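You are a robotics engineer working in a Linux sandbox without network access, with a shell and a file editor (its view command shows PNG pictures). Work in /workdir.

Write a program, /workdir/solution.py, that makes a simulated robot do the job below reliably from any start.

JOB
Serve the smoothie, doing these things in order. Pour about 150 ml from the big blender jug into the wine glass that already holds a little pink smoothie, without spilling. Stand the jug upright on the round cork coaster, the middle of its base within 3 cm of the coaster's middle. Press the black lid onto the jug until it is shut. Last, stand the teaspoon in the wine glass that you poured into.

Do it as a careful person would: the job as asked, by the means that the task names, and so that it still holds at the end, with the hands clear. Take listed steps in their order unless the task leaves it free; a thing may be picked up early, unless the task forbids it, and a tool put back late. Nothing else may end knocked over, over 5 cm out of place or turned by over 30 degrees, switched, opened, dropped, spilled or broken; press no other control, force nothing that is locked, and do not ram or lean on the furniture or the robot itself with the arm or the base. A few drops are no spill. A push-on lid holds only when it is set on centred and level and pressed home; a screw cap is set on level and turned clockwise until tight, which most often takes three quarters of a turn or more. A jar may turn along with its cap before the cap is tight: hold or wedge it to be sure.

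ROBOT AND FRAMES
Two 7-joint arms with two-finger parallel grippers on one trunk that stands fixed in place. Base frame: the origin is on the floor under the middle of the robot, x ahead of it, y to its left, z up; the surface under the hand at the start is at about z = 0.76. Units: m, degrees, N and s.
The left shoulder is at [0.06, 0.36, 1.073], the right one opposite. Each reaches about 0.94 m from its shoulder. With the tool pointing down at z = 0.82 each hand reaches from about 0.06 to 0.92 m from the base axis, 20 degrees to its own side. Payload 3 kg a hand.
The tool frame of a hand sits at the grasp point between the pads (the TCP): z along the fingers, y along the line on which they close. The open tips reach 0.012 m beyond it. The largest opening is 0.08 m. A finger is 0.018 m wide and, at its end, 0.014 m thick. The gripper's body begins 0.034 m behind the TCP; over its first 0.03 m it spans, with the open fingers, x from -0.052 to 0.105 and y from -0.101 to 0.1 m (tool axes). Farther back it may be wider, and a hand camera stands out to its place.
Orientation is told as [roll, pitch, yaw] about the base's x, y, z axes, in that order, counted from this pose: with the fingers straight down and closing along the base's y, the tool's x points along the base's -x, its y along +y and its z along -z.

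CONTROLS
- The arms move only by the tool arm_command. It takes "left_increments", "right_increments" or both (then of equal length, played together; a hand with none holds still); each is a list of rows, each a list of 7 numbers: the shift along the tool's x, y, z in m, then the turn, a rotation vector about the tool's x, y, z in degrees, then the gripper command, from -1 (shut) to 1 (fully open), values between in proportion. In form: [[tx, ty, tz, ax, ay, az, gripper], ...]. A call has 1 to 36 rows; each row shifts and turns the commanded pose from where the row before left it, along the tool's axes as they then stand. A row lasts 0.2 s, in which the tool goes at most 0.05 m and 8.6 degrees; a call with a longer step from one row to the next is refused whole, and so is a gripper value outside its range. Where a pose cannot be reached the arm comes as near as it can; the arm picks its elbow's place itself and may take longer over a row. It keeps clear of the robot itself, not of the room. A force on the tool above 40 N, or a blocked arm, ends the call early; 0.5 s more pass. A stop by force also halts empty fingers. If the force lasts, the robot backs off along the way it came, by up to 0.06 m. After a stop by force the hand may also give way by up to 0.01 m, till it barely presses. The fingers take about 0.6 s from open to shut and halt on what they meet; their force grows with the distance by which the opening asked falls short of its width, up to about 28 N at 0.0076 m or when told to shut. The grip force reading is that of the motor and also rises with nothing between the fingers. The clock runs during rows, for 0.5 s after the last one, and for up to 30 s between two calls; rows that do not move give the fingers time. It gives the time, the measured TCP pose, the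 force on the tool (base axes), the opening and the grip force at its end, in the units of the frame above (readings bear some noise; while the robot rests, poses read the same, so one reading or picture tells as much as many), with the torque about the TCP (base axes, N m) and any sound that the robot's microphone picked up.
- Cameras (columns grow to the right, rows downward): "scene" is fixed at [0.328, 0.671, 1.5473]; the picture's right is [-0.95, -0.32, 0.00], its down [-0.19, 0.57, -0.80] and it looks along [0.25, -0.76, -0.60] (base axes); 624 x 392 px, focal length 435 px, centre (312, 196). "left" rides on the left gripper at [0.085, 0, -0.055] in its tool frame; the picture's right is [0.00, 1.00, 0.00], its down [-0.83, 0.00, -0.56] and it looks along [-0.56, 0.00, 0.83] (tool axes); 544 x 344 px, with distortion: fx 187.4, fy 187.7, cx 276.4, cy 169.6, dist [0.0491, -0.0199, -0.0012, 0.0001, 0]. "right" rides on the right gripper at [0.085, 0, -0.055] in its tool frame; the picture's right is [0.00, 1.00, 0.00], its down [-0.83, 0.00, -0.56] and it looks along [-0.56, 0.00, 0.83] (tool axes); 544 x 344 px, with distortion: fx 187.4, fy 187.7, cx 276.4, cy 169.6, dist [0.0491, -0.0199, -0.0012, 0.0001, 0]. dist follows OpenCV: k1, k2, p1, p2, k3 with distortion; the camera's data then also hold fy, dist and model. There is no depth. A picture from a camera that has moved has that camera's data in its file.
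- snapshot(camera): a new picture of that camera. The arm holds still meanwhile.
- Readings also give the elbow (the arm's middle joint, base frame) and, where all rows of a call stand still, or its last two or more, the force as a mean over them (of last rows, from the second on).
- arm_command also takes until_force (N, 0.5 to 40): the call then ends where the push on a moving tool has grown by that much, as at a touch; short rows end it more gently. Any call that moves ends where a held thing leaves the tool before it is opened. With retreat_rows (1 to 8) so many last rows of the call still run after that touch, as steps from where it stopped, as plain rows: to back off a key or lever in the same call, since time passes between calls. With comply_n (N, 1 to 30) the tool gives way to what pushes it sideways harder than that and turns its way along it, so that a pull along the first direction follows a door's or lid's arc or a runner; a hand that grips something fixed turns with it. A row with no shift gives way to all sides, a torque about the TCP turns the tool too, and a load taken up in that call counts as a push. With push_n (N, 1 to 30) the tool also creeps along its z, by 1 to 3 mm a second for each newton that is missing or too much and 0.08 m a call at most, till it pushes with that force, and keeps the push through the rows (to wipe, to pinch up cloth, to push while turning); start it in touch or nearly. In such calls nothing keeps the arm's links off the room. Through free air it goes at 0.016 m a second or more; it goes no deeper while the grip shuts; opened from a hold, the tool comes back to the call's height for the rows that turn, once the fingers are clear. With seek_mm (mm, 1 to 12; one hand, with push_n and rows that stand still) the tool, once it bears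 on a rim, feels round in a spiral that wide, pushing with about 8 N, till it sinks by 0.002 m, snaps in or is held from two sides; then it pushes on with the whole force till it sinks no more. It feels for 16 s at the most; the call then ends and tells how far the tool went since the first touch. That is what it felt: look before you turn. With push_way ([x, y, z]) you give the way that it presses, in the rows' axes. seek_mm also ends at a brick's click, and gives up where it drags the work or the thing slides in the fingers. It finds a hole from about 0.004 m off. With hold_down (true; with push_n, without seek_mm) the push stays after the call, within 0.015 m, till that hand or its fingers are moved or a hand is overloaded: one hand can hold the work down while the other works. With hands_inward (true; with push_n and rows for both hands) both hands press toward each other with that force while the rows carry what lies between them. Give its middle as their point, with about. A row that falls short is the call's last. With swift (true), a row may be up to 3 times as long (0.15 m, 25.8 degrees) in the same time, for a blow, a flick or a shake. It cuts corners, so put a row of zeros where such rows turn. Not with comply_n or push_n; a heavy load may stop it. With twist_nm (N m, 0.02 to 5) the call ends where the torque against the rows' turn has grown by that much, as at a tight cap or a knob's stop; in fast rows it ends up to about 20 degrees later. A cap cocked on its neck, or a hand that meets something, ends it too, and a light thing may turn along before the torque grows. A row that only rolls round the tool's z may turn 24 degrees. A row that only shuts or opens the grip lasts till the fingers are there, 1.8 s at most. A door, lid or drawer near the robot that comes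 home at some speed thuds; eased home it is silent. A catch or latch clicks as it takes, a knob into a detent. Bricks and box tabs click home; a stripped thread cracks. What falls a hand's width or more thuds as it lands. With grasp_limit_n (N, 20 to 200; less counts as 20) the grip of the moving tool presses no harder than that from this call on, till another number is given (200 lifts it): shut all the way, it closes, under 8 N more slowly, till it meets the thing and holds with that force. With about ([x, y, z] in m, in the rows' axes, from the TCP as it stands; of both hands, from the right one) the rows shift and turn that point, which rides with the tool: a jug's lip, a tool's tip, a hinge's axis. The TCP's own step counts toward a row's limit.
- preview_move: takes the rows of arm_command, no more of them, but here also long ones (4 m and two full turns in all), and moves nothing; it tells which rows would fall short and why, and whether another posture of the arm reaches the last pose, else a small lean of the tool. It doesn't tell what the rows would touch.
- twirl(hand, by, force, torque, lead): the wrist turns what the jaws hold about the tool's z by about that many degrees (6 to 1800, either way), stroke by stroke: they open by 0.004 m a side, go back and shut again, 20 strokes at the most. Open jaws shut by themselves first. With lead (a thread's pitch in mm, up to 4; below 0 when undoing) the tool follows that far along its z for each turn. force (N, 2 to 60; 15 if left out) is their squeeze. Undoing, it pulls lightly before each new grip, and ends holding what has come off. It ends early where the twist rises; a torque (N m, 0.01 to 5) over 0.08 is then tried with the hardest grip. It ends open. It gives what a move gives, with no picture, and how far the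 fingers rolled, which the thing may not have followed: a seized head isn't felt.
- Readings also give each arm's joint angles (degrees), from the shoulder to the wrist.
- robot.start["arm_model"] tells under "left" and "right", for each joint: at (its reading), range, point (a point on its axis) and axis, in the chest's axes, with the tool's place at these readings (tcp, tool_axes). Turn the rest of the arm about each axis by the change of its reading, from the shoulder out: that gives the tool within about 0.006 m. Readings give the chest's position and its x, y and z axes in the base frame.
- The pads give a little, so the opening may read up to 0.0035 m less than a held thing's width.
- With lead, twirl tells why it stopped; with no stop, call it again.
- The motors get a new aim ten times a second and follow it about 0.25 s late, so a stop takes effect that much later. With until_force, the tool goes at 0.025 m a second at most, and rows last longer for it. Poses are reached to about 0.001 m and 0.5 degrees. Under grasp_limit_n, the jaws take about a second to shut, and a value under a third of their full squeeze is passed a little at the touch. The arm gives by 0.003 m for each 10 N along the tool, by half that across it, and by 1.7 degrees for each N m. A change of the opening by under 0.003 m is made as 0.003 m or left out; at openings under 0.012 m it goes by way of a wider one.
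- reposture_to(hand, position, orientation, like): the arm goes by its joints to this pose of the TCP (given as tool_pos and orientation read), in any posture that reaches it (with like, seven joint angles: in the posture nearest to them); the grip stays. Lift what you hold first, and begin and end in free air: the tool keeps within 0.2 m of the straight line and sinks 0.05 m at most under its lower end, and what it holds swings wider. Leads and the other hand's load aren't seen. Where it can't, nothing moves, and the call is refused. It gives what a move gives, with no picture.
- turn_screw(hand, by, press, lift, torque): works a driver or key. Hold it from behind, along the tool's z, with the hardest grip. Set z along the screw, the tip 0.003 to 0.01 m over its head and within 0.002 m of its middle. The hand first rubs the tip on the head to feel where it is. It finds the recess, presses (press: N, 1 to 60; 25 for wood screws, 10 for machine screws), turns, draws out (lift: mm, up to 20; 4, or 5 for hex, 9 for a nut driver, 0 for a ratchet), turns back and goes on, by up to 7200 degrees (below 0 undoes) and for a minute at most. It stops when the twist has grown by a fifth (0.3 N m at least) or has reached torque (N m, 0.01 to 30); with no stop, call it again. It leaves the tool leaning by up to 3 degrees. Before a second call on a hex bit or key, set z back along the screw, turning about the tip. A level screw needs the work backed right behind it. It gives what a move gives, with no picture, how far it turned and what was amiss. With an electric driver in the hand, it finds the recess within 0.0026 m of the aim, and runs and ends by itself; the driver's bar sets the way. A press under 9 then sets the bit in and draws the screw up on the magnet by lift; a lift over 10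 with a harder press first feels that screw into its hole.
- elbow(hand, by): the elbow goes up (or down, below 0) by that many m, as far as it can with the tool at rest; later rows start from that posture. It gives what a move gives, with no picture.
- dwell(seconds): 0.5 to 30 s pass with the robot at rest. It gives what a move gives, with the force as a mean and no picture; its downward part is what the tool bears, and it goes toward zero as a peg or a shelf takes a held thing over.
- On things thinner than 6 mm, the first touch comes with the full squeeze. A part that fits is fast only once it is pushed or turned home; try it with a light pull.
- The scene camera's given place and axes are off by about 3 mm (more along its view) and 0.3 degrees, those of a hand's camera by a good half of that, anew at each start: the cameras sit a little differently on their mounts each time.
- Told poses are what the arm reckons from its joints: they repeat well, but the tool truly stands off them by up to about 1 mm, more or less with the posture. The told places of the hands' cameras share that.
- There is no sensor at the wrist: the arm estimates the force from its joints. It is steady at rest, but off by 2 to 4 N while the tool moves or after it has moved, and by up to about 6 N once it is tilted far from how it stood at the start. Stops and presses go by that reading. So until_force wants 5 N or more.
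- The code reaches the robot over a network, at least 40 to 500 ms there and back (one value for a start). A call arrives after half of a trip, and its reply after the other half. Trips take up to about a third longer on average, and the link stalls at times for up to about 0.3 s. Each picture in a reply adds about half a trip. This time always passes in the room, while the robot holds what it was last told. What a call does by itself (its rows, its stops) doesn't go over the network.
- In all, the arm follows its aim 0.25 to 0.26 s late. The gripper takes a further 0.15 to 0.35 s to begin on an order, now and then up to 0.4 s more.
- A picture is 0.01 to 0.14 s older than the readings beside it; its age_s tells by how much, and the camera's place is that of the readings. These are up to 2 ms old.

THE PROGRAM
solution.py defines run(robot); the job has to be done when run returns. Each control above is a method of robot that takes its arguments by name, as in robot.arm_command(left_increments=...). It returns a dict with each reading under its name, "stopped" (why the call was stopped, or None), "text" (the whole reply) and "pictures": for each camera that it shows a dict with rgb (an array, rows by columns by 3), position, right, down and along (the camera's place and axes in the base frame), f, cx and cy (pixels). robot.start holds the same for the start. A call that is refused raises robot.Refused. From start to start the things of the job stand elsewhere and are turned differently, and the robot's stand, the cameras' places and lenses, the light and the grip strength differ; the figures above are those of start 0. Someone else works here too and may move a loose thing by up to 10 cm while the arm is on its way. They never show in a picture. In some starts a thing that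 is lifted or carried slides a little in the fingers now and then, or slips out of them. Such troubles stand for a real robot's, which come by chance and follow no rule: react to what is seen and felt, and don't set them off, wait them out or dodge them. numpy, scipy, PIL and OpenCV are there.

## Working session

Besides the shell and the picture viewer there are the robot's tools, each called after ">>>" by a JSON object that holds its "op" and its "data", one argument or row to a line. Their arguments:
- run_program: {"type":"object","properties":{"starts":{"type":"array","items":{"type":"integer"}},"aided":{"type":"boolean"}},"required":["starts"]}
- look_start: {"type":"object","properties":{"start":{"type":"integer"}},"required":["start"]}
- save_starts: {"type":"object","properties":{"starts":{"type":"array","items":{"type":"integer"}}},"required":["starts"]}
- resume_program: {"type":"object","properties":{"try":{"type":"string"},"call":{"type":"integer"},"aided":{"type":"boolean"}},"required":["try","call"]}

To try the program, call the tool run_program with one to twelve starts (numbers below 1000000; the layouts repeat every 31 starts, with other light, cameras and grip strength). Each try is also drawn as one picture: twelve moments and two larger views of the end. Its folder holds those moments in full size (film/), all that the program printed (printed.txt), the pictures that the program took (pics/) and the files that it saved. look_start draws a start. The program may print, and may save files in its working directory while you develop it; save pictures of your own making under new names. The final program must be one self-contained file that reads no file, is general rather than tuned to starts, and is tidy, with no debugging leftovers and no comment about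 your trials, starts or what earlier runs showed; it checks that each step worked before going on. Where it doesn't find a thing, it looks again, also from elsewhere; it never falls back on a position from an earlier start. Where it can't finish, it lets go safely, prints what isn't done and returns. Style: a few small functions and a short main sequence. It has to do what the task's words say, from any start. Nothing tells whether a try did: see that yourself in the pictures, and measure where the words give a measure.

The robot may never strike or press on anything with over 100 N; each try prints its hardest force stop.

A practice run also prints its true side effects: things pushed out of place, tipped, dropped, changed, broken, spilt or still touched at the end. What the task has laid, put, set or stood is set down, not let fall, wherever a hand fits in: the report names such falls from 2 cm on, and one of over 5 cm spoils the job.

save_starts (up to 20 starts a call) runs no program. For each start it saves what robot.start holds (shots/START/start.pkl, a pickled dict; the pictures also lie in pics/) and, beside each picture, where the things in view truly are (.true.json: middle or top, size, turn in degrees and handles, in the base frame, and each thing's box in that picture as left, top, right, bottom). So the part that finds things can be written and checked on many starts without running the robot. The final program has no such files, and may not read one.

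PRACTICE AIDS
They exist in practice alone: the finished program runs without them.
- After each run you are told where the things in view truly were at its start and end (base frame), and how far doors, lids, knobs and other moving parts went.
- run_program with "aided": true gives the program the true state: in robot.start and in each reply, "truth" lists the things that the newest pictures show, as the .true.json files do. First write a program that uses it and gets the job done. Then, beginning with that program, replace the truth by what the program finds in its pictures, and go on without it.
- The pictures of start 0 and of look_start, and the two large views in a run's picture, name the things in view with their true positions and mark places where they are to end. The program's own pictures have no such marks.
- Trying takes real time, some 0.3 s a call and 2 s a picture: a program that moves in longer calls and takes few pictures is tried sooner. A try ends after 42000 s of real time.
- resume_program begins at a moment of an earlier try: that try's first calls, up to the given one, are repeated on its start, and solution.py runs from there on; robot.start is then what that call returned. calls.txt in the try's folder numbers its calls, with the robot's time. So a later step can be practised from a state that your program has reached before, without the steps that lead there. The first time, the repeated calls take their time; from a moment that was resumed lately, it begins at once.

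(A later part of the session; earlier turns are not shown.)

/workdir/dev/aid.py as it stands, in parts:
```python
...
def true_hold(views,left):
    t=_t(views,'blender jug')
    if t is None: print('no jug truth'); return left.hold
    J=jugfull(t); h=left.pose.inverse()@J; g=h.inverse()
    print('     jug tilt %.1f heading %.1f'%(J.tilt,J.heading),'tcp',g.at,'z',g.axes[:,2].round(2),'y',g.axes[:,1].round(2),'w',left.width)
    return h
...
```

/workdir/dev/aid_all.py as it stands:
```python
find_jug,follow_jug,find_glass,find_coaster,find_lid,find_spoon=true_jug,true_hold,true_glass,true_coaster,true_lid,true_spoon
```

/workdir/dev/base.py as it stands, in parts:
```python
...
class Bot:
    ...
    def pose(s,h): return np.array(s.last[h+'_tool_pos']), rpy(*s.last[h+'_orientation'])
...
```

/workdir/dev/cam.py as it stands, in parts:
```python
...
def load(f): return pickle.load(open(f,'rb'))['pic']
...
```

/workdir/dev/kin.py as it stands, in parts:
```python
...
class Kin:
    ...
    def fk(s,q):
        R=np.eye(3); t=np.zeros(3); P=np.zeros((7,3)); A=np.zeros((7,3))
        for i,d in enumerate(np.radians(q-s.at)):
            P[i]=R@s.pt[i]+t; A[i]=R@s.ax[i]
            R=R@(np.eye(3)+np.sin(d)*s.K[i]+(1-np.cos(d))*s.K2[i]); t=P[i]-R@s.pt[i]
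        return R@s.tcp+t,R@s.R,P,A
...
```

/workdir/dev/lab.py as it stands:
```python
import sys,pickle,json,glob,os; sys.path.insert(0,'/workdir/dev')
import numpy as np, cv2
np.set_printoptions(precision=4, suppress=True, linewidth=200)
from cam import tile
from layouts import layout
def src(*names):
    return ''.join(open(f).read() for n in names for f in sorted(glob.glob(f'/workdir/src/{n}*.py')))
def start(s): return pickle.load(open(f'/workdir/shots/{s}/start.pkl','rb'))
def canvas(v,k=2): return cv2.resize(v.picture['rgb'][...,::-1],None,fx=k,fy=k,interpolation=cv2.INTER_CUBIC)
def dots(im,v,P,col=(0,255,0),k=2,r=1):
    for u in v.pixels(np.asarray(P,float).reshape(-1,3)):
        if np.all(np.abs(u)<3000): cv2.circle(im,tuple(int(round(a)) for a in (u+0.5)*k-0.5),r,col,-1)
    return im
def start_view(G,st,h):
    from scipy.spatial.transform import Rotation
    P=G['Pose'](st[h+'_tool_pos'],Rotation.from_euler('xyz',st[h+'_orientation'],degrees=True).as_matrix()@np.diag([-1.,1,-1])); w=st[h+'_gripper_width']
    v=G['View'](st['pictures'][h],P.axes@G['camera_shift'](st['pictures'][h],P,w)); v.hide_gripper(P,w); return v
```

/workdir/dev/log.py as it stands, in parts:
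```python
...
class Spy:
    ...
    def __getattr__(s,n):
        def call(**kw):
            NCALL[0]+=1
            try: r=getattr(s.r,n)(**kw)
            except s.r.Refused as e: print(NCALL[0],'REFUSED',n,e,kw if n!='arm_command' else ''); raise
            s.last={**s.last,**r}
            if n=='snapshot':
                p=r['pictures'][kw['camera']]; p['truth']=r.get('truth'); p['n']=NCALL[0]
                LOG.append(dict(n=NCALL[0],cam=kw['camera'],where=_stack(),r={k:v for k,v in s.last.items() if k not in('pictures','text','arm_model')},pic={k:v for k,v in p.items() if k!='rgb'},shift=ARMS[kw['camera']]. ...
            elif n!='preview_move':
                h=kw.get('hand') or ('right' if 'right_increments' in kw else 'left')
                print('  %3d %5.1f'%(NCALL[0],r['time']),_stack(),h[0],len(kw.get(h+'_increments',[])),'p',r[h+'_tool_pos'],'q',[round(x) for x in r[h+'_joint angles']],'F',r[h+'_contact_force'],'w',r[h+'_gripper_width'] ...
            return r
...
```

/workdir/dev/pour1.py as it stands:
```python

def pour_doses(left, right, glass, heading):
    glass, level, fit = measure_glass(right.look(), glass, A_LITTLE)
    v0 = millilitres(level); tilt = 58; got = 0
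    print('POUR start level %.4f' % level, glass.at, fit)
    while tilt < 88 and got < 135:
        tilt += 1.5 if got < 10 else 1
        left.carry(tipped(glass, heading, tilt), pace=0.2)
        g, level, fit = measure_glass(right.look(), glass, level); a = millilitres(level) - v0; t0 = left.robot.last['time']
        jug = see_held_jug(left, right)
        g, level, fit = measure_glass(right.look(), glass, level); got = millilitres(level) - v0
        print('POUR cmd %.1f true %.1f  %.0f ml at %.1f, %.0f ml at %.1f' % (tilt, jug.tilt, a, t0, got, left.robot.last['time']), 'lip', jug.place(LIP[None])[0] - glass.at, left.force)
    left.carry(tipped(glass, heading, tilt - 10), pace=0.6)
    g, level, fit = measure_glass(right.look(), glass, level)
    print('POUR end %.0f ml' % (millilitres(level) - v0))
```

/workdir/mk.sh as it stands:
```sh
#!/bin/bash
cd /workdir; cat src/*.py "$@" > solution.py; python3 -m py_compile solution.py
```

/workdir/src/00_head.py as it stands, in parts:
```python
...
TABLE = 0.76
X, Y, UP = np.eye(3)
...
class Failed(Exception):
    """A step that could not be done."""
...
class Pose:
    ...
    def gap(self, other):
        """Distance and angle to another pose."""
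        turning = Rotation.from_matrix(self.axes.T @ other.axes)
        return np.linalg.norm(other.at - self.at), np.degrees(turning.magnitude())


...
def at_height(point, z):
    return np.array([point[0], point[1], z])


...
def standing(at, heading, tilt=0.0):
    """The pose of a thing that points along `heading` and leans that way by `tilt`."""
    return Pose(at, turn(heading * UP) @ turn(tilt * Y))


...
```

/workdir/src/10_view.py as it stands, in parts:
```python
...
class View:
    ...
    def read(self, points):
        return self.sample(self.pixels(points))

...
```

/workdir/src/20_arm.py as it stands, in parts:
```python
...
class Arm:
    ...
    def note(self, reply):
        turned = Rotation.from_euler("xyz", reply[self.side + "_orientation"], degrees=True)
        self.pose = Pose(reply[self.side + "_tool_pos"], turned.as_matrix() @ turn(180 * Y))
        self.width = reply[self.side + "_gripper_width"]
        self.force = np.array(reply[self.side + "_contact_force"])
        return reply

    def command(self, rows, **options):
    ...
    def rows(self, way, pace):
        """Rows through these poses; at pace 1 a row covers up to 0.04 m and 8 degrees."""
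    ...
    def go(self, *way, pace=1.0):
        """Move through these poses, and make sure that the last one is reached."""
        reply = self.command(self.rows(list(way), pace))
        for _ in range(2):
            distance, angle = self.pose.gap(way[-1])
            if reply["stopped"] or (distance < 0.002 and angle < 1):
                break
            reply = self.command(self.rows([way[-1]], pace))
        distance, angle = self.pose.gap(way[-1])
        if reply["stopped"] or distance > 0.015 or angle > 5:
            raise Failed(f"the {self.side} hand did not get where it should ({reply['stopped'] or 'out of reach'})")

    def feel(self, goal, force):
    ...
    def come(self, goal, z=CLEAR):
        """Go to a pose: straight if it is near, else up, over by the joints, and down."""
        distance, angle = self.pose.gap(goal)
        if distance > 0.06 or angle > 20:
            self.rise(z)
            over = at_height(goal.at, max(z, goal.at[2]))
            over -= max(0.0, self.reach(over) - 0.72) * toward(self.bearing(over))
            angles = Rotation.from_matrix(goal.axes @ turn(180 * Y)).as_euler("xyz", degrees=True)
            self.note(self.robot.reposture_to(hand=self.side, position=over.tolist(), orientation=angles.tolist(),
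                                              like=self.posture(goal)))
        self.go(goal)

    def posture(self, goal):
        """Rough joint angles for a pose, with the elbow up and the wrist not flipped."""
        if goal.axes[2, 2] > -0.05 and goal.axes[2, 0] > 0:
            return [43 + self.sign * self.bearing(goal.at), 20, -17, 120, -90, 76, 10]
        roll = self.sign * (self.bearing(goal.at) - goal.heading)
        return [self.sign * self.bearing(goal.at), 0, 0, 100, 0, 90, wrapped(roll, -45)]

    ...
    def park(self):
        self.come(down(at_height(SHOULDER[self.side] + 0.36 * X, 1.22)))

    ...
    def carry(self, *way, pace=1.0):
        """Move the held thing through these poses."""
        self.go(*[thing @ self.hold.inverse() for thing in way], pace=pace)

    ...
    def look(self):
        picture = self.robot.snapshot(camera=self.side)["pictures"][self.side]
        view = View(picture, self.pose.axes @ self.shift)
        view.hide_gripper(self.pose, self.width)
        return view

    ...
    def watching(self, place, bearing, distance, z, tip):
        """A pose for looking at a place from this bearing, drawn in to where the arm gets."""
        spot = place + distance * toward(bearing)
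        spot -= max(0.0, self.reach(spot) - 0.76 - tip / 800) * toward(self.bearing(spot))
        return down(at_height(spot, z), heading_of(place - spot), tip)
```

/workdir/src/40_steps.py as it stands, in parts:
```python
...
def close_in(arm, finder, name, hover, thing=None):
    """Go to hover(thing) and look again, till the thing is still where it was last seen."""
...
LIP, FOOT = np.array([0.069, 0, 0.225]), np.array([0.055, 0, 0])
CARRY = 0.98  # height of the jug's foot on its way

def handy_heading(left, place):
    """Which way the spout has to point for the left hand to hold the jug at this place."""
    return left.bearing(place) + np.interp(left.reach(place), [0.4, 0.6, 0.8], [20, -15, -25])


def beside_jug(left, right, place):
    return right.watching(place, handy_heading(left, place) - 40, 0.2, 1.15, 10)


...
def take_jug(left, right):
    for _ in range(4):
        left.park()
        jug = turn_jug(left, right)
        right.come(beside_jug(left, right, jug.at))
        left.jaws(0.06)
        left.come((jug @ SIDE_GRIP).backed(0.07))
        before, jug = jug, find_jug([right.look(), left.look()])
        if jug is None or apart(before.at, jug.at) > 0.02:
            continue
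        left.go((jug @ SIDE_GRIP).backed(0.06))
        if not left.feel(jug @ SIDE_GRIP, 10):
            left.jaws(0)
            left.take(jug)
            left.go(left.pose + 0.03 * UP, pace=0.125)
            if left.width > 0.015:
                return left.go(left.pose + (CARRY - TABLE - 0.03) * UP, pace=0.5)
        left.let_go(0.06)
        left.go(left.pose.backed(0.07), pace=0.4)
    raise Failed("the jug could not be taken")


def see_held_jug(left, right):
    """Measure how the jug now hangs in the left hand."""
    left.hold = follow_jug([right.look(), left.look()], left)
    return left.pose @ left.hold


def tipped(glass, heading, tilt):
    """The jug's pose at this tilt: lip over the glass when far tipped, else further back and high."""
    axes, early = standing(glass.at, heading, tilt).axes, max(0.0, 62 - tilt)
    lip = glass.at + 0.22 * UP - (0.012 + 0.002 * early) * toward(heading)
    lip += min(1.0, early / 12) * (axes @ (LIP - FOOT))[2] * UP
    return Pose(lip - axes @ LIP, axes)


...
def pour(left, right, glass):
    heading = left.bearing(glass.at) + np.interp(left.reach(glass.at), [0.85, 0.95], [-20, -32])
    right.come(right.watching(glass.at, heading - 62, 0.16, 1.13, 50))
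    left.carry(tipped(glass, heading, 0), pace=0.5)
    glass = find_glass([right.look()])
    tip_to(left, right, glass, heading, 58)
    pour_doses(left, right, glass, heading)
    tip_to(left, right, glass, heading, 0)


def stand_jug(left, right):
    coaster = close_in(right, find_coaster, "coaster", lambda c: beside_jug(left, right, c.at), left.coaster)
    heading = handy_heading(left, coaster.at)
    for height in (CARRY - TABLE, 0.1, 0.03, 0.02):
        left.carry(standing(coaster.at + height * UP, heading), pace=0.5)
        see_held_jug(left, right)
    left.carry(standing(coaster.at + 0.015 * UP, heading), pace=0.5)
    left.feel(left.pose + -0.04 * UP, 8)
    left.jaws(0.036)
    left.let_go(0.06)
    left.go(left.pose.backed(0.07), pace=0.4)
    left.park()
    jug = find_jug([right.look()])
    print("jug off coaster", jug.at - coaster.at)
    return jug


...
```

View /workdir/runs/019_start0/film.png

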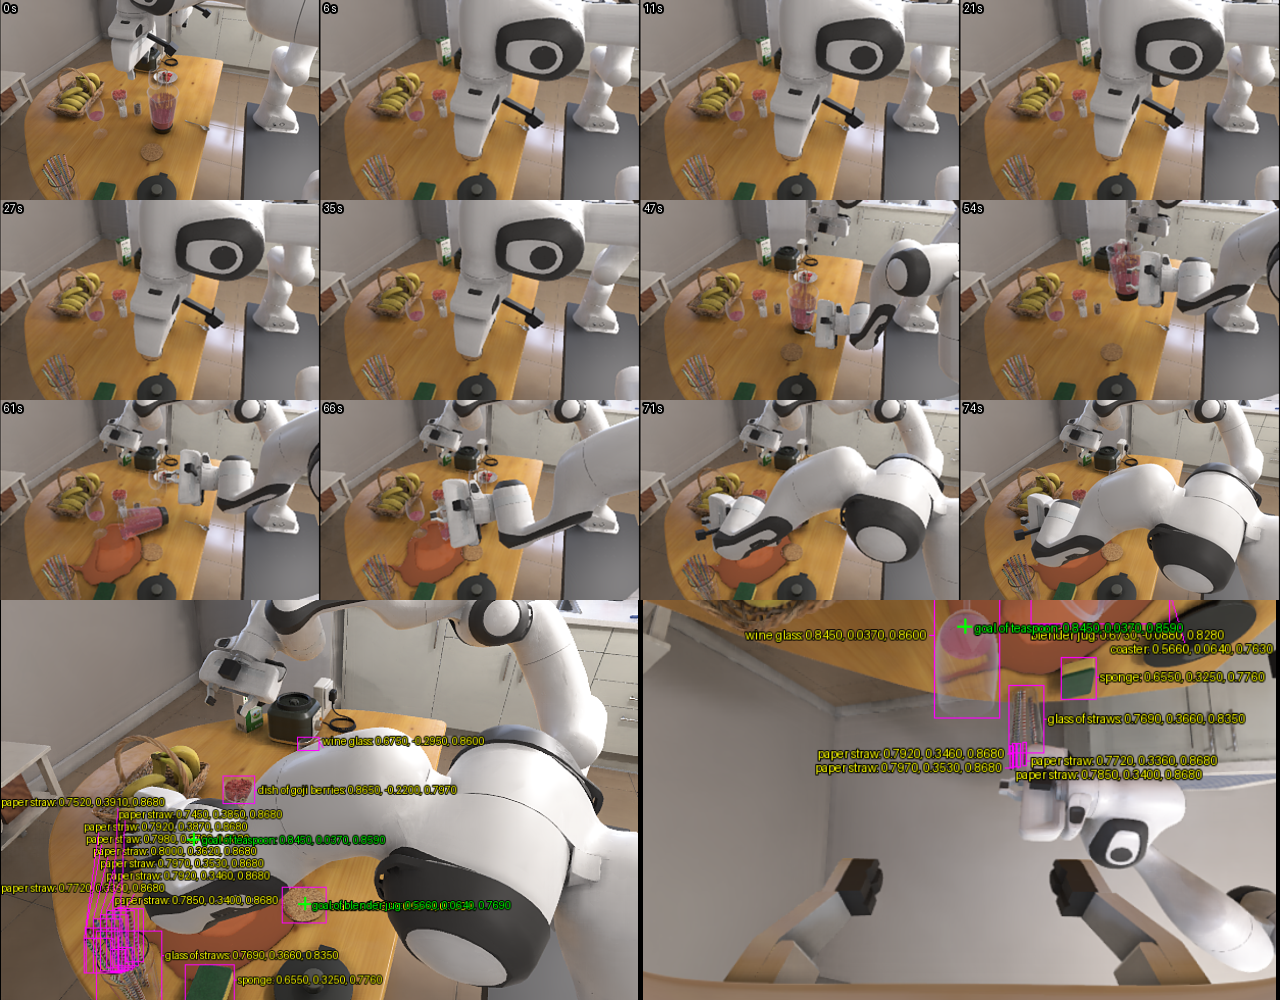

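```bash
cd /workdir; cat runs/019_start0/calls.txt | sed -n '28,38p' | cut -c1-150; cat > dev/x1.py <<'E'

def _arms(robot):
    global camera_shift
    camera_shift=lambda *a: np.zeros(3)
    robot.start={**robot.start,'pictures':{'left':None,'right':None}}
    l,r=Arm(robot,'left'),Arm(robot,'right'); l.opening=0 if l.width<0.045 else l.width; r.opening=0 if r.width<0.03 else r.width
    return l,r
def _run(robot):
    l,r=_arms(robot)
    for k in range(4):
        true_hold([r.look(),l.look()],l); l.note(robot.dwell(seconds=3))
E
./mk.sh dev/log.py dev/aid.py dev/aid_all.py dev/x1.py
```

```text
28 42.9 s snapshot
29 43.8 s arm_command
30 47.0 s arm_command
31 49.7 s arm_command
32 51.7 s arm_command
33 54.3 s arm_command
34 55.1 s arm_command
35 57.3 s reposture_to
36 59.3 s arm_command
37 60.9 s arm_command
38 65.0 s arm_command
```

>>> {"op": "resume_program", "data": {
  "try": "019_start0",
  "call": 33,
  "aided": true
}}

```text
start 0: the program ran to its end; ended at 70 s after 12 calls; force stops 0; side effects: jug is still touched; picture: runs/020_start0/film.png
truly, at the start (base frame, m): blender jug middle [0.57, -0.131, 0.873], turned 90.0 degrees; wine glass middle [0.845, 0.037, 0.86], turned 122.0 degrees; coaster middle [0.566, 0.064, 0.763], turned -50.0 degrees; teaspoon middle [0.408, -0.171, 0.767], turned 164.0 degrees; wine glass middle [0.675, -0.295, 0.86], turned -90.0 degrees
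truly, at the end (base frame, m): blender jug middle [0.546, -0.073, 1.084], turned -66.0 degrees; wine glass middle [0.845, 0.037, 0.86], turned 122.0 degrees; coaster middle [0.566, 0.064, 0.763], turned -50.0 degrees; teaspoon middle [0.408, -0.171, 0.767], turned 164.0 degrees; wine glass middle [0.675, -0.295, 0.86], turned -90.0 degrees; tall glass middle [0.67, -0.395, 0.835], turned -90.0 degrees; blender lid middle [0.478, 0.242, 0.782], turned -90.0 degrees; shot glass of chia seeds middle [0.728, -0.158, 0.798], turned -90.0 degrees
shift left [0. 0. 0.]
shift right [0. 0. 0.]
     jug tilt 7.0 heading -65.6 tcp [-0.1191 -0.0023  0.1473] z [0.19 0.98 0.09] y [ 0.69 -0.2   0.7 ] w 0.0363
    3  58.4  l 0 p [0.5121, 0.0044, 1.1267] q [56, -1, -1, 134, -105, 74, -5] F [-2.3, 0.2, -16.8] w 0.0363  
     jug tilt 7.0 heading -65.6 tcp [-0.1191 -0.0023  0.1471] z [0.19 0.98 0.09] y [ 0.69 -0.2   0.7 ] w 0.0363
    6  62.3  l 0 p [0.5121, 0.0044, 1.1267] q [56, -1, -1, 134, -105, 74, -5] F [-2.5, 0.4, -16.8] w 0.0363  
     jug tilt 7.0 heading -65.6 tcp [-0.1191 -0.0023  0.1471] z [0.19 0.98 0.09] y [ 0.69 -0.2   0.7 ] w 0.0363
    9  66.3  l 0 p [0.5122, 0.0044, 1.1267] q [56, -1, -1, 134, -105, 74, -5] F [-2.3, 0.2, -16.8] w 0.0363  
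     jug tilt 7.0 heading -65.6 tcp [-0.1191 -0.0022  0.1471] z [0.19 0.98 0.09] y [ 0.69 -0.2   0.7 ] w 0.0363
   12  70.2  l 0 p [0.5121, 0.0044, 1.1267] q [56, -1, -1, 134, -105, 74, -5] F [-2.2, 0.3, -16.6] w 0.0363
```

```bash
cd /workdir; cat > dev/p4.py <<'E'
from p2 import *
a=np.array([-13,-18,15,122,15,73,-81.]); b=np.array([-19,21,34,90,41,56,-84.])
for t in np.linspace(0,1,11):
    p,R,_,_=KR.fk(a+(b-a)*t); pts=p+np.array([[0,y,z] for y,z in((0.05,0),(-0.05,0),(0.1,-0.04),(-0.1,-0.04))])@R.T
    print(p.round(3),[(round(np.hypot(*(x[:2]-[0.565,-0.105])),3),round(x[2],2)) for x in pts])
l=pickle.load(open('/workdir/runs/020_start0/log.pkl','rb')); print(l[-1]['r']['left_gripper_force'])
E
cd dev; python3 p4.py | sed 's/np.float64//g'
```

```text
[ 0.533 -0.296  1.181] [((0.198), (1.18)), ((0.202), (1.18)), ((0.221), (1.22)), ((0.227), (1.22))]
[ 0.557 -0.277  1.18 ] [((0.172), (1.18)), ((0.186), (1.18)), ((0.195), (1.22)), ((0.218), (1.22))]
[ 0.581 -0.258  1.179] [((0.148), (1.18)), ((0.174), (1.18)), ((0.169), (1.22)), ((0.213), (1.22))]
[ 0.603 -0.239  1.178] [((0.126), (1.18)), ((0.167), (1.18)), ((0.145), (1.21)), ((0.212), (1.22))]
[ 0.625 -0.221  1.177] [((0.108), (1.18)), ((0.165), (1.18)), ((0.122), (1.21)), ((0.214), (1.22))]
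[ 0.646 -0.203  1.176] [((0.095), (1.17)), ((0.168), (1.18)), ((0.101), (1.21)), ((0.22), (1.21))]
[ 0.667 -0.186  1.176] [((0.089), (1.17)), ((0.176), (1.18)), ((0.084), (1.21)), ((0.229), (1.21))]
[ 0.686 -0.171  1.176] [((0.092), (1.17)), ((0.187), (1.18)), ((0.073), (1.21)), ((0.24), (1.21))]
[ 0.706 -0.158  1.177] [((0.102), (1.18)), ((0.2), (1.18)), ((0.069), (1.21)), ((0.253), (1.21))]
[ 0.725 -0.147  1.178] [((0.116), (1.18)), ((0.216), (1.18)), ((0.074), (1.21)), ((0.268), (1.21))]
[ 0.745 -0.138  1.18 ] [((0.133), (1.18)), ((0.233), (1.18)), ((0.085), (1.21)), ((0.283), (1.21))]
28.0
```

```bash
cd /workdir; python3 - <<'E'
s=open('src/40_steps.py').read()
s=s.replace("CARRY = 0.98 ","CARRY = 0.995 ")
s=s.replace('''                return left.go(left.pose + (CARRY - TABLE - 0.03) * UP, pace=0.5)
''','''                see_held_jug(left, right)
                return left.carry(standing(at_height(jug.at, CARRY), jug.heading), pace=0.5)
''')
s=s.replace("lip += min(1.0, early / 12) * (axes @ (LIP - FOOT))[2] * UP","lip += min(1.0, early / 12) * (CARRY - lip[2] + (axes @ (LIP - FOOT))[2]) * UP")
s=s.replace('''    right.come(right.watching(glass.at, heading - 62, 0.16, 1.13, 50))
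    left.carry(tipped(glass, heading, 0), pace=0.5)
''','''    left.carry(tipped(glass, heading, 0), pace=0.5)
    right.come(right.watching(glass.at, heading - 62, 0.16, 1.13, 50))
''')
s=s.replace('''    coaster = close_in(right, find_coaster, "coaster", lambda c: beside_jug(left, right, c.at), left.coaster)
    heading = handy_heading(left, coaster.at)
    for height in (CARRY - TABLE, 0.1, 0.03, 0.02):
''','''    coaster = left.coaster
    heading = handy_heading(left, coaster.at)
    right.park()
    left.carry(standing(at_height(coaster.at, CARRY), heading), pace=0.5)
    right.come(beside_jug(left, right, coaster.at))
    coaster = find_coaster([right.look()])
    for height in (0.1, 0.025):
''')
open('src/40_steps.py','w').write(s)
s=open('src/20_arm.py').read()
s=s.replace('''like=self.posture(goal)))
        self.go(goal)''','''like=self.posture(goal)))
        self.go(goal)''')
s=s.replace('''        reply = self.command(self.rows(list(way), pace))
        for _ in range(2):
            distance, angle = self.pose.gap(way[-1])
            if reply["stopped"] or (distance < 0.002 and angle < 1):
                break
            reply = self.command(self.rows([way[-1]], pace))
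        distance, angle = self.pose.gap(way[-1])
        if reply["stopped"] or distance > 0.015 or angle > 5:
            raise Failed(f"the {self.side} hand did not get where it should ({reply['stopped'] or 'out of reach'})")
''','''        for leg in (way, way[-1:], way[-1:]):
            distance, angle = self.pose.gap(way[-1])
            if len(leg) == 1 and distance < 0.002 and angle < 0.8:
                return
            if stopped := self.command(self.rows(list(leg), pace))["stopped"]:
                raise Failed(f"the {self.side} hand was {stopped}")
        distance, angle = self.pose.gap(way[-1])
        if distance > 0.015 or angle > 5:
            raise Failed(f"the {self.side} hand can't reach where it should")
''')
open('src/20_arm.py','w').write(s)
E
sed -i "s/'w',r\[h+'_gripper_width'\],/'w',r[h+'_gripper_width'],r[h+'_gripper_force'],/" dev/log.py
./mk.sh dev/log.py dev/aid.py dev/aid_all.py dev/pour1.py
```

```text
(no output)
```

>>> {"op": "run_program", "data": {
  "starts": [0],
  "aided": true
}}

```text
start 0: the program ran to its end; ended at 154 s after 172 calls; force stops 0; side effects: jug is still touched; picture: runs/021_start0/film.png
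truly, at the start (base frame, m): blender jug middle [0.57, -0.131, 0.873], turned 90.0 degrees; wine glass middle [0.845, 0.037, 0.86], turned 122.0 degrees; coaster middle [0.566, 0.064, 0.763], turned -50.0 degrees; teaspoon middle [0.408, -0.171, 0.767], turned 164.0 degrees; wine glass middle [0.675, -0.295, 0.86], turned -90.0 degrees
truly, at the end (base frame, m): blender jug middle [0.541, 0.084, 0.915], turned -43.0 degrees; wine glass middle [0.845, 0.037, 0.86], turned 122.0 degrees; coaster middle [0.566, 0.064, 0.763], turned -50.0 degrees; teaspoon middle [0.408, -0.171, 0.767], turned 164.0 degrees; blender lid middle [0.478, 0.242, 0.782], turned -90.0 degrees; sponge middle [0.655, 0.325, 0.776]; wine glass middle [0.675, -0.295, 0.86], turned -90.0 degrees; paper straw middle [0.772, 0.336, 0.868], turned -84.0 degrees; paper straw middle [0.745, 0.385, 0.868], turned 145.0 degrees; paper straw middle [0.785, 0.34, 0.868], turned -50.0 degrees; paper straw middle [0.752, 0.391, 0.868], turned 134.0 degrees; shot glass of chia seeds middle [0.728, -0.158, 0.798], turned -90.0 degrees; paper straw middle [0.792, 0.346, 0.868], turned -37.0 degrees; glass of straws middle [0.769, 0.366, 0.835], turned -90.0 degrees; paper straw middle [0.797, 0.353, 0.868], turned -26.0 degrees; paper straw middle [0.8, 0.362, 0.868], turned -14.0 degrees
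 0.2484, 1.1561] q [93, 72, -81, 146, -142, 101, 105] F [0.2, -1.1, -13.0] w 0.0234 27.1  
     jug tilt 0.3 heading -42.7 tcp [-0.1123 -0.0033  0.1612] z [0.73 0.08 0.68] y [-0.27 -0.88  0.39] w 0.0234
  162 139.3 stand_jug>park>come>rise>go>command r 2 p [0.8049, -0.1183, 1.1795] q [-12, 34, 32, 72, 32, 58, -76] F [-0.5, -1.7, -0.4] w 0.0797 0.1  
  163 142.1 stand_jug>park>come r 0 p [0.4203, -0.3598, 1.2201] q [0, -36, 0, 131, 0, 85, 0] F [0.3, 1.2, -1.1] w 0.0797 0.1  
  164 144.7 stand_jug>carry>go>command l 9 p [0.4812, 0.1384, 1.1566] q [129, 67, -86, 160, -136, 90, 90] F [0.3, -1.2, -12.9] w 0.0234 26.5  
  165 146.3 stand_jug>carry>go>command l 1 p [0.4817, 0.1376, 1.1573] q [129, 67, -86, 160, -136, 89, 90] F [-0.1, -1.3, -10.5] w 0.0234 27.2  
  166 149.1 stand_jug>come r 0 p [0.5911, -0.1344, 1.1797] q [18, 1, 1, 102, 10, 75, -80] F [-0.3, 1.0, -1.2] w 0.0797 0.1  
  167 149.9 stand_jug>come>go>command r 1 p [0.5904, -0.1346, 1.1511] q [19, 1, 2, 106, 10, 71, -80] F [-0.1, 0.2, 0.5] w 0.0797 0.1  
  169 152.2 stand_jug>carry>go>command l 7 p [0.4814, 0.1382, 1.0268] q [114, 70, -59, 154, -117, 102, 90] F [1.0, -0.3, -13.8] w 0.0234 26.6  
     jug tilt 0.2 heading -42.7 tcp [-0.1124 -0.0039  0.1603] z [0.73 0.08 0.68] y [-0.26 -0.88  0.39] w 0.0234
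  172 154.1 stand_jug>carry>go>command l 4 p [0.4803, 0.1377, 0.9658] q [109, 75, -50, 148, -110, 105, 90] F [0.1, -0.5, -14.9] w 0.0237 27.8 STOP stopped in row 4 (left hand): the arm was blocked (hand on something o 
FAILED Failed('the left hand was stopped in row 4 (left hand): the arm was blocked (hand on something outside); the commanded pose is now the measured one')
Traceback (most recent call last):
  File "solution.py", line 664, in run
    try: _run(Spy(robot))
         ~~~~^^^^^^^^^^^^
  File "solution.py", line 634, in run
    stand_jug(left, right)
    ~~~~~~~~~^^^^^^^^^^^^^
  File "solution.py", line 532, in stand_jug
    left.carry(standing(coaster.at + height * UP, heading), pace=0.5)
    ~~~~~~~~~~^^^^^^^^^^^^^^^^^^^^^^^^^^^^^^^^^^^^^^^^^^^^^^^^^^^^^^^
  File "solution.py", line 285, in carry
    self.go(*[thing @ self.hold.inverse() for thing in way], pace=pace)
    ~~~~~~~^^^^^^^^^^^^^^^^^^^^^^^^^^^^^^^^^^^^^^^^^^^^^^^^^^^^^^^^^^^^
  File "solution.py", line 235, in go
    raise Failed(f"the {self.side} hand was {stopped}")
<run_path>.Failed: the left hand was stopped in row 4 (left hand): the arm was blocked (hand on something outside); the commanded pose is now the measured one
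```

```bash
cd /workdir; tail -n +28 runs/021_start0/printed.txt | cut -c1-200
```

```text
   34  59.4 pour>come r 0 p [0.7453, -0.1375, 1.1801] q [-19, 21, 34, 90, 41, 55, -84] F [1.1, -1.2, -2.0] w 0.0797 0.1  
   35  60.6 pour>come>go>command r 3 p [0.8051, -0.1173, 1.1294] q [-12, 36, 32, 77, 34, 53, -81] F [0.4, 0.0, 0.3] w 0.0797 0.0  
     jug tilt 2.1 heading -47.2 tcp [-0.1187 -0.0015  0.1478] z [0.08 0.99 0.12] y [ 0.69 -0.14  0.71] w 0.0368
   39  63.1 pour>tip_to>carry>go>command l 7 p [0.6185, 0.241, 1.185] q [41, -4, -11, 133, -106, 80, -19] F [-1.6, -0.4, -16.5] w 0.0368 27.3  
     jug tilt 16.1 heading -41.9 tcp [-0.1189 -0.0016  0.1475] z [0.09 0.99 0.13] y [ 0.68 -0.16  0.72] w 0.0368
   42  65.4 pour>tip_to>carry>go>command l 6 p [0.6385, 0.2233, 1.2093] q [41, -3, -10, 127, -105, 76, -37] F [-3.2, 2.9, -16.7] w 0.037 28.2  
     jug tilt 28.9 heading -43.1 tcp [-0.119  -0.0022  0.1476] z [0.08 0.99 0.12] y [ 0.69 -0.14  0.71] w 0.037
   45  67.7 pour>tip_to>carry>go>command l 6 p [0.6668, 0.198, 1.2211] q [41, 2, -10, 119, -102, 74, -55] F [-2.9, 1.2, -16.0] w 0.0339 23.6  
     jug tilt 39.4 heading -41.0 tcp [-0.119  -0.0006  0.1491] z [0.11 0.99 0.13] y [ 0.74 -0.17  0.65] w 0.0339
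   48  70.0 pour>tip_to>carry>go>command l 7 p [0.6948, 0.1733, 1.1844] q [46, 9, -16, 114, -100, 70, -67] F [-3.2, 0.9, -16.0] w 0.028 25.3  
     jug tilt 43.4 heading -39.5 tcp [-0.1206 -0.001   0.1523] z [0.14 0.98 0.17] y [ 0.84 -0.21  0.5 ] w 0.028
   51  73.0 pour>tip_to>carry>go>command l 10 p [0.708, 0.1595, 1.1489] q [44, 13, -15, 112, -101, 67, -79] F [-2.4, 1.2, -16.7] w 0.0237 25.2  
     jug tilt 47.0 heading -38.9 tcp [-0.1208 -0.0011  0.1554] z [0.19 0.96 0.2 ] y [ 0.92 -0.25  0.32] w 0.0237
   54  76.3 pour>tip_to>carry>go>command l 11 p [0.7114, 0.1581, 1.1444] q [43, 12, -14, 113, -103, 63, -89] F [-2.1, 1.2, -15.6] w 0.0196 26.8  
     jug tilt 48.1 heading -39.9 tcp [-0.1209  0.0003  0.1567] z [0.22 0.95 0.21] y [ 0.96 -0.25  0.14] w 0.0196
   57  79.5 pour>tip_to>carry>go>command l 11 p [0.713, 0.1577, 1.1459] q [42, 12, -14, 114, -104, 60, -99] F [-2.0, 1.5, -15.1] w 0.0189 24.7  
     jug tilt 54.8 heading -42.0 tcp [-0.1206 -0.0004  0.1571] z [0.22 0.95 0.22] y [ 0.97 -0.25  0.09] w 0.0189
   60  81.4 pour>tip_to>carry>go>command l 4 p [0.7127, 0.1566, 1.1449] q [42, 12, -14, 113, -104, 60, -103] F [-2.2, 0.0, -16.4] w 0.0189 23.9  
     jug tilt 57.9 heading -41.3 tcp [-0.12   -0.0006  0.1567] z [0.22 0.95 0.23] y [ 0.97 -0.25  0.08] w 0.0189
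POUR start level 0.1183 [0.8439 0.0385 0.76  ] 0.4112175
   64  83.1 pour>pour_doses>carry>go>command l 2 p [0.7167, 0.153, 1.1328] q [41, 13, -14, 113, -105, 59, -103] F [-2.6, -1.0, -16.4] w 0.0189 24.2  
     jug tilt 59.9 heading -42.4 tcp [-0.1204 -0.001   0.1573] z [0.23 0.95 0.24] y [ 0.96 -0.25  0.09] w 0.0189
POUR cmd 59.5 true 59.9  0 ml at 83.1, -1 ml at 83.1 lip [-0.0128  0.0122  0.2428] [ -2.6  -1.  -16.4]
   69  85.3 pour>pour_doses>carry>go>command l 2 p [0.7216, 0.1498, 1.1226] q [41, 15, -14, 112, -105, 59, -103] F [-1.9, 0.9, -15.2] w 0.0189 24.5  
     jug tilt 61.1 heading -42.8 tcp [-0.1203 -0.0005  0.1568] z [0.22 0.95 0.23] y [ 0.97 -0.25  0.09] w 0.0189
POUR cmd 61.0 true 61.1  -0 ml at 85.3, -0 ml at 85.3 lip [-0.0111  0.0087  0.2299] [ -1.9   0.9 -15.2]
   74  87.3 pour>pour_doses>carry>go>command l 2 p [0.726, 0.1458, 1.1164] q [41, 16, -13, 111, -104, 60, -105] F [-2.1, 1.3, -16.5] w 0.0189 24.7  
     jug tilt 62.0 heading -41.7 tcp [-0.1209 -0.0002  0.1573] z [0.22 0.94 0.24] y [ 0.97 -0.25  0.08] w 0.0189
POUR cmd 62.5 true 62.0  0 ml at 87.3, 0 ml at 87.3 lip [-0.0068  0.008   0.2205] [ -2.1   1.3 -16.5]
   79  89.2 pour>pour_doses>carry>go>command l 2 p [0.728, 0.1434, 1.1209] q [41, 16, -13, 110, -103, 58, -108] F [-2.0, -0.3, -16.2] w 0.0189 25.2  
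     jug tilt 64.0 heading -43.8 tcp [-0.1203 -0.0004  0.1572] z [0.22 0.95 0.22] y [ 0.97 -0.25  0.09] w 0.0189
POUR cmd 64.0 true 64.0  -1 ml at 89.2, 0 ml at 89.2 lip [-0.0111  0.0063  0.2204] [ -2.   -0.3 -16.2]
   84  91.0 pour>pour_doses>carry>go>command l 2 p [0.7313, 0.1405, 1.1238] q [44, 18, -16, 108, -100, 59, -111] F [-3.9, 0.9, -17.3] w 0.0189 24.8  
     jug tilt 65.2 heading -41.1 tcp [-0.1201 -0.0003  0.1575] z [0.22 0.95 0.23] y [ 0.97 -0.25  0.08] w 0.0189
POUR cmd 65.5 true 65.2  0 ml at 91.0, -1 ml at 91.0 lip [-0.0063  0.0097  0.2205] [ -3.9   0.9 -17.3]
   89  93.0 pour>pour_doses>carry>go>command l 2 p [0.7343, 0.1388, 1.1277] q [44, 17, -16, 108, -100, 57, -113] F [-2.7, 0.7, -17.7] w 0.0189 24.3  
     jug tilt 67.0 heading -43.2 tcp [-0.1204  0.      0.157 ] z [0.22 0.95 0.22] y [ 0.97 -0.24  0.08] w 0.0189
POUR cmd 67.0 true 67.0  -1 ml at 93.0, -0 ml at 93.0 lip [-0.0098  0.0069  0.2199] [ -2.7   0.7 -17.7]
   94  95.0 pour>pour_doses>carry>go>command l 2 p [0.7367, 0.1357, 1.1319] q [44, 18, -16, 106, -98, 58, -116] F [-4.0, 2.5, -15.7] w 0.0189 24.7  
     jug tilt 68.8 heading -42.5 tcp [-0.1208  0.0002  0.1572] z [0.22 0.95 0.22] y [ 0.97 -0.25  0.09] w 0.0189
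POUR cmd 68.5 true 68.8  -0 ml at 95.0, -0 ml at 95.0 lip [-0.0098  0.0084  0.2194] [ -4.    2.5 -15.7]
   99  96.7 pour>pour_doses>carry>go>command l 1 p [0.7403, 0.1335, 1.1348] q [43, 18, -16, 105, -97, 57, -118] F [-2.5, 0.1, -16.1] w 0.0189 24.5  
     jug tilt 69.3 heading -41.6 tcp [-0.1206 -0.0003  0.1577] z [0.22 0.95 0.23] y [ 0.97 -0.25  0.07] w 0.0189
POUR cmd 70.0 true 69.3  0 ml at 96.7, -1 ml at 96.7 lip [-0.0071  0.0077  0.2213] [ -2.5   0.1 -16.1]
  104  98.6 pour>pour_doses>carry>go>command l 2 p [0.7429, 0.1299, 1.1386] q [43, 18, -16, 104, -96, 57, -122] F [-0.8, 1.7, -15.9] w 0.0189 24.5  
     jug tilt 71.1 heading -42.4 tcp [-0.1209 -0.001   0.1575] z [0.22 0.95 0.23] y [ 0.97 -0.24  0.07] w 0.0189
POUR cmd 71.5 true 71.1  4 ml at 98.6, 25 ml at 98.6 lip [-0.0088  0.0064  0.2209] [ -0.8   1.7 -15.9]
  109 100.3 pour>pour_doses>carry>go>command l 1 p [0.7445, 0.1275, 1.1413] q [43, 19, -16, 103, -96, 57, -124] F [-3.9, 1.6, -17.2] w 0.0189 24.7  
     jug tilt 73.1 heading -43.9 tcp [-0.1213 -0.0007  0.1569] z [0.22 0.96 0.2 ] y [ 0.97 -0.24  0.08] w 0.0189
POUR cmd 72.5 true 73.1  49 ml at 100.3, 65 ml at 100.3 lip [-0.0109  0.0071  0.219 ] [ -3.9   1.6 -17.2]
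  114 102.4 pour>pour_doses>carry>go>command l 2 p [0.7464, 0.1269, 1.1425] q [43, 20, -15, 102, -94, 58, -125] F [-2.5, 1.6, -16.3] w 0.0189 24.9  
     jug tilt 72.9 heading -43.0 tcp [-0.1205  0.0002  0.1567] z [0.22 0.96 0.19] y [ 0.97 -0.23  0.07] w 0.0189
POUR cmd 73.5 true 72.9  95 ml at 102.4, 103 ml at 102.4 lip [-0.0085  0.0064  0.2215] [ -2.5   1.6 -16.3]
  119 104.3 pour>pour_doses>carry>go>command l 2 p [0.7498, 0.1249, 1.1449] q [43, 20, -15, 100, -92, 58, -128] F [-2.9, 0.4, -15.0] w 0.0189 24.5  
     jug tilt 74.9 heading -41.0 tcp [-0.1214 -0.0011  0.1573] z [0.22 0.95 0.22] y [ 0.97 -0.24  0.07] w 0.0189
POUR cmd 74.5 true 74.9  118 ml at 104.3, 129 ml at 104.3 lip [-0.0077  0.0106  0.2187] [ -2.9   0.4 -15. ]
  124 106.0 pour>pour_doses>carry>go>command l 1 p [0.7502, 0.122, 1.1471] q [43, 20, -15, 101, -93, 58, -129] F [-3.5, 1.6, -15.8] w 0.0189 25.1  
     jug tilt 75.2 heading -43.2 tcp [-0.1206 -0.0006  0.1576] z [0.22 0.96 0.2 ] y [ 0.97 -0.24  0.07] w 0.0189
POUR cmd 75.5 true 75.2  143 ml at 106.0, 151 ml at 106.0 lip [-0.0098  0.0067  0.2211] [ -3.5   1.6 -15.8]
  129 108.1 pour>pour_doses>carry>go>command l 3 p [0.7312, 0.1403, 1.1244] q [44, 18, -16, 108, -98, 59, -114] F [-2.3, 1.9, -14.0] w 0.0189 24.7  
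POUR end 163 ml
     jug tilt 66.1 heading -43.1 tcp [-0.1208 -0.0004  0.1577] z [0.22 0.96 0.19] y [ 0.97 -0.23  0.07] w 0.0189
  133 111.2 pour>tip_to>carry>go>command l 9 p [0.6952, 0.1734, 1.205] q [44, 4, -16, 116, -103, 62, -104] F [-1.5, 0.1, -15.9] w 0.0189 24.7  
     jug tilt 52.4 heading -42.4 tcp [-0.12   -0.001   0.1575] z [0.22 0.96 0.19] y [ 0.97 -0.23  0.08] w 0.0189
  136 113.3 pour>tip_to>carry>go>command l 6 p [0.6602, 0.2044, 1.2268] q [44, -4, -16, 124, -108, 64, -88] F [-1.6, 1.2, -14.0] w 0.019 24.8  
     jug tilt 40.4 heading -41.5 tcp [-0.1209 -0.0003  0.1579] z [0.22 0.95 0.21] y [ 0.96 -0.24  0.11] w 0.019
  139 115.5 pour>tip_to>carry>go>command l 6 p [0.6353, 0.2272, 1.2149] q [43, -8, -15, 132, -114, 69, -70] F [-2.5, 1.7, -13.9] w 0.0213 28.1  
     jug tilt 33.4 heading -40.8 tcp [-0.1212 -0.0011  0.1584] z [0.19 0.94 0.28] y [ 0.94 -0.25  0.21] w 0.0213
  142 117.6 pour>tip_to>carry>go>command l 6 p [0.6231, 0.2369, 1.2024] q [43, -8, -14, 136, -120, 75, -52] F [-3.9, 2.2, -15.4] w 0.0224 27.7  
     jug tilt 22.9 heading -42.5 tcp [-0.1206 -0.0015  0.1576] z [0.17 0.94 0.3 ] y [ 0.93 -0.26  0.26] w 0.0224
  145 119.8 pour>tip_to>carry>go>command l 6 p [0.6116, 0.2495, 1.178] q [43, -5, -14, 139, -120, 85, -34] F [-2.2, 1.8, -12.8] w 0.0239 28.4  
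     jug tilt 12.3 heading -40.8 tcp [-0.1205 -0.0005  0.1575] z [0.17 0.92 0.34] y [ 0.91 -0.28  0.31] w 0.0239
  148 122.5 pour>tip_to>carry>go>command l 6 p [0.6039, 0.2551, 1.1526] q [43, -1, -13, 140, -120, 91, -17] F [-3.1, 1.0, -14.0] w 0.028 27.7  
     jug tilt 10.2 heading -41.8 tcp [-0.1199  0.0008  0.1553] z [0.11 0.91 0.39] y [ 0.84 -0.3   0.46] w 0.028
  151 126.1 pour>tip_to>carry>go>command l 6 p [0.6057, 0.2571, 1.1504] q [43, 3, -12, 138, -118, 97, -6] F [-1.6, 2.0, -14.2] w 0.0237 27.3  
  152 126.9 pour>tip_to>carry>go>command l 1 p [0.6052, 0.2568, 1.1501] q [43, 3, -12, 139, -118, 96, -6] F [-2.9, 1.3, -12.5] w 0.0237 27.8  
     jug tilt 20.2 heading 36.9 tcp [-0.1127 -0.0035  0.1603] z [0.73 0.06 0.68] y [-0.29 -0.87  0.39] w 0.0237
  155 135.3 pour>tip_to>carry>go>command l 29 p [0.6124, 0.2436, 1.1726] q [94, 74, -87, 146, -152, 98, 108] F [-0.4, -0.5, -13.0] w 0.0234 26.2  
  156 136.1 pour>tip_to>carry>go>command l 1 p [0.6138, 0.2442, 1.1719] q [94, 74, -87, 146, -150, 98, 108] F [1.8, -0.7, -14.9] w 0.0234 26.9  
     jug tilt 6.2 heading -44.0 tcp [-0.1127 -0.0037  0.1608] z [0.73 0.07 0.68] y [-0.27 -0.88  0.39] w 0.0234
  159 137.8 pour>tip_to>carry>go>command l 3 p [0.6071, 0.2484, 1.1561] q [93, 72, -81, 146, -142, 101, 105] F [0.2, -1.1, -13.0] w 0.0234 27.1  
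     jug tilt 0.3 heading -42.7 tcp [-0.1123 -0.0033  0.1612] z [0.73 0.08 0.68] y [-0.27 -0.88  0.39] w 0.0234
  162 139.3 stand_jug>park>come>rise>go>command r 2 p [0.8049, -0.1183, 1.1795] q [-12, 34, 32, 72, 32, 58, -76] F [-0.5, -1.7, -0.4] w 0.0797 0.1  
  163 142.1 stand_jug>park>come r 0 p [0.4203, -0.3598, 1.2201] q [0, -36, 0, 131, 0, 85, 0] F [0.3, 1.2, -1.1] w 0.0797 0.1  
  164 144.7 stand_jug>carry>go>command l 9 p [0.4812, 0.1384, 1.1566] q [129, 67, -86, 160, -136, 90, 90] F [0.3, -1.2, -12.9] w 0.0234 26.5  
  165 146.3 stand_jug>carry>go>command l 1 p [0.4817, 0.1376, 1.1573] q [129, 67, -86, 160, -136, 89, 90] F [-0.1, -1.3, -10.5] w 0.0234 27.2  
  166 149.1 stand_jug>come r 0 p [0.5911, -0.1344, 1.1797] q [18, 1, 1, 102, 10, 75, -80] F [-0.3, 1.0, -1.2] w 0.0797 0.1  
  167 149.9 stand_jug>come>go>command r 1 p [0.5904, -0.1346, 1.1511] q [19, 1, 2, 106, 10, 71, -80] F [-0.1, 0.2, 0.5] w 0.0797 0.1  
  169 152.2 stand_jug>carry>go>command l 7 p [0.4814, 0.1382, 1.0268] q [114, 70, -59, 154, -117, 102, 90] F [1.0, -0.3, -13.8] w 0.0234 26.6  
     jug tilt 0.2 heading -42.7 tcp [-0.1124 -0.0039  0.1603] z [0.73 0.08 0.68] y [-0.26 -0.88  0.39] w 0.0234
  172 154.1 stand_jug>carry>go>command l 4 p [0.4803, 0.1377, 0.9658] q [109, 75, -50, 148, -110, 105, 90] F [0.1, -0.5, -14.9] w 0.0237 27.8 STOP stopped in row 4 (left hand): the arm was blocked (ha
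FAILED Failed('the left hand was stopped in row 4 (left hand): the arm was blocked (hand on something outside); the commanded pose is now the measured one')
Traceback (most recent call last):
  File "solution.py", line 664, in run
    try: _run(Spy(robot))
         ~~~~^^^^^^^^^^^^
  File "solution.py", line 634, in run
    stand_jug(left, right)
    ~~~~~~~~~^^^^^^^^^^^^^
  File "solution.py", line 532, in stand_jug
    left.carry(standing(coaster.at + height * UP, heading), pace=0.5)
    ~~~~~~~~~~^^^^^^^^^^^^^^^^^^^^^^^^^^^^^^^^^^^^^^^^^^^^^^^^^^^^^^^
  File "solution.py", line 285, in carry
    self.go(*[thing @ self.hold.inverse() for thing in way], pace=pace)
    ~~~~~~~^^^^^^^^^^^^^^^^^^^^^^^^^^^^^^^^^^^^^^^^^^^^^^^^^^^^^^^^^^^^
  File "solution.py", line 235, in go
    raise Failed(f"the {self.side} hand was {stopped}")
<run_path>.Failed: the left hand was stopped in row 4 (left hand): the arm was blocked (hand on something outside); the commanded pose is now the measured one
```

```bash
cd /workdir; cat > solution.py <<'E'
def run(robot):
    r=robot.arm_command(left_increments=[[0,0,0,0,0,0,-1]],right_increments=[[0,0,0,0,0,0,-1]])
    print('G',r['left_gripper_force'],r['right_gripper_force'],r['left_gripper_width'],r['time'])
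E
```

```text
(no output)
```

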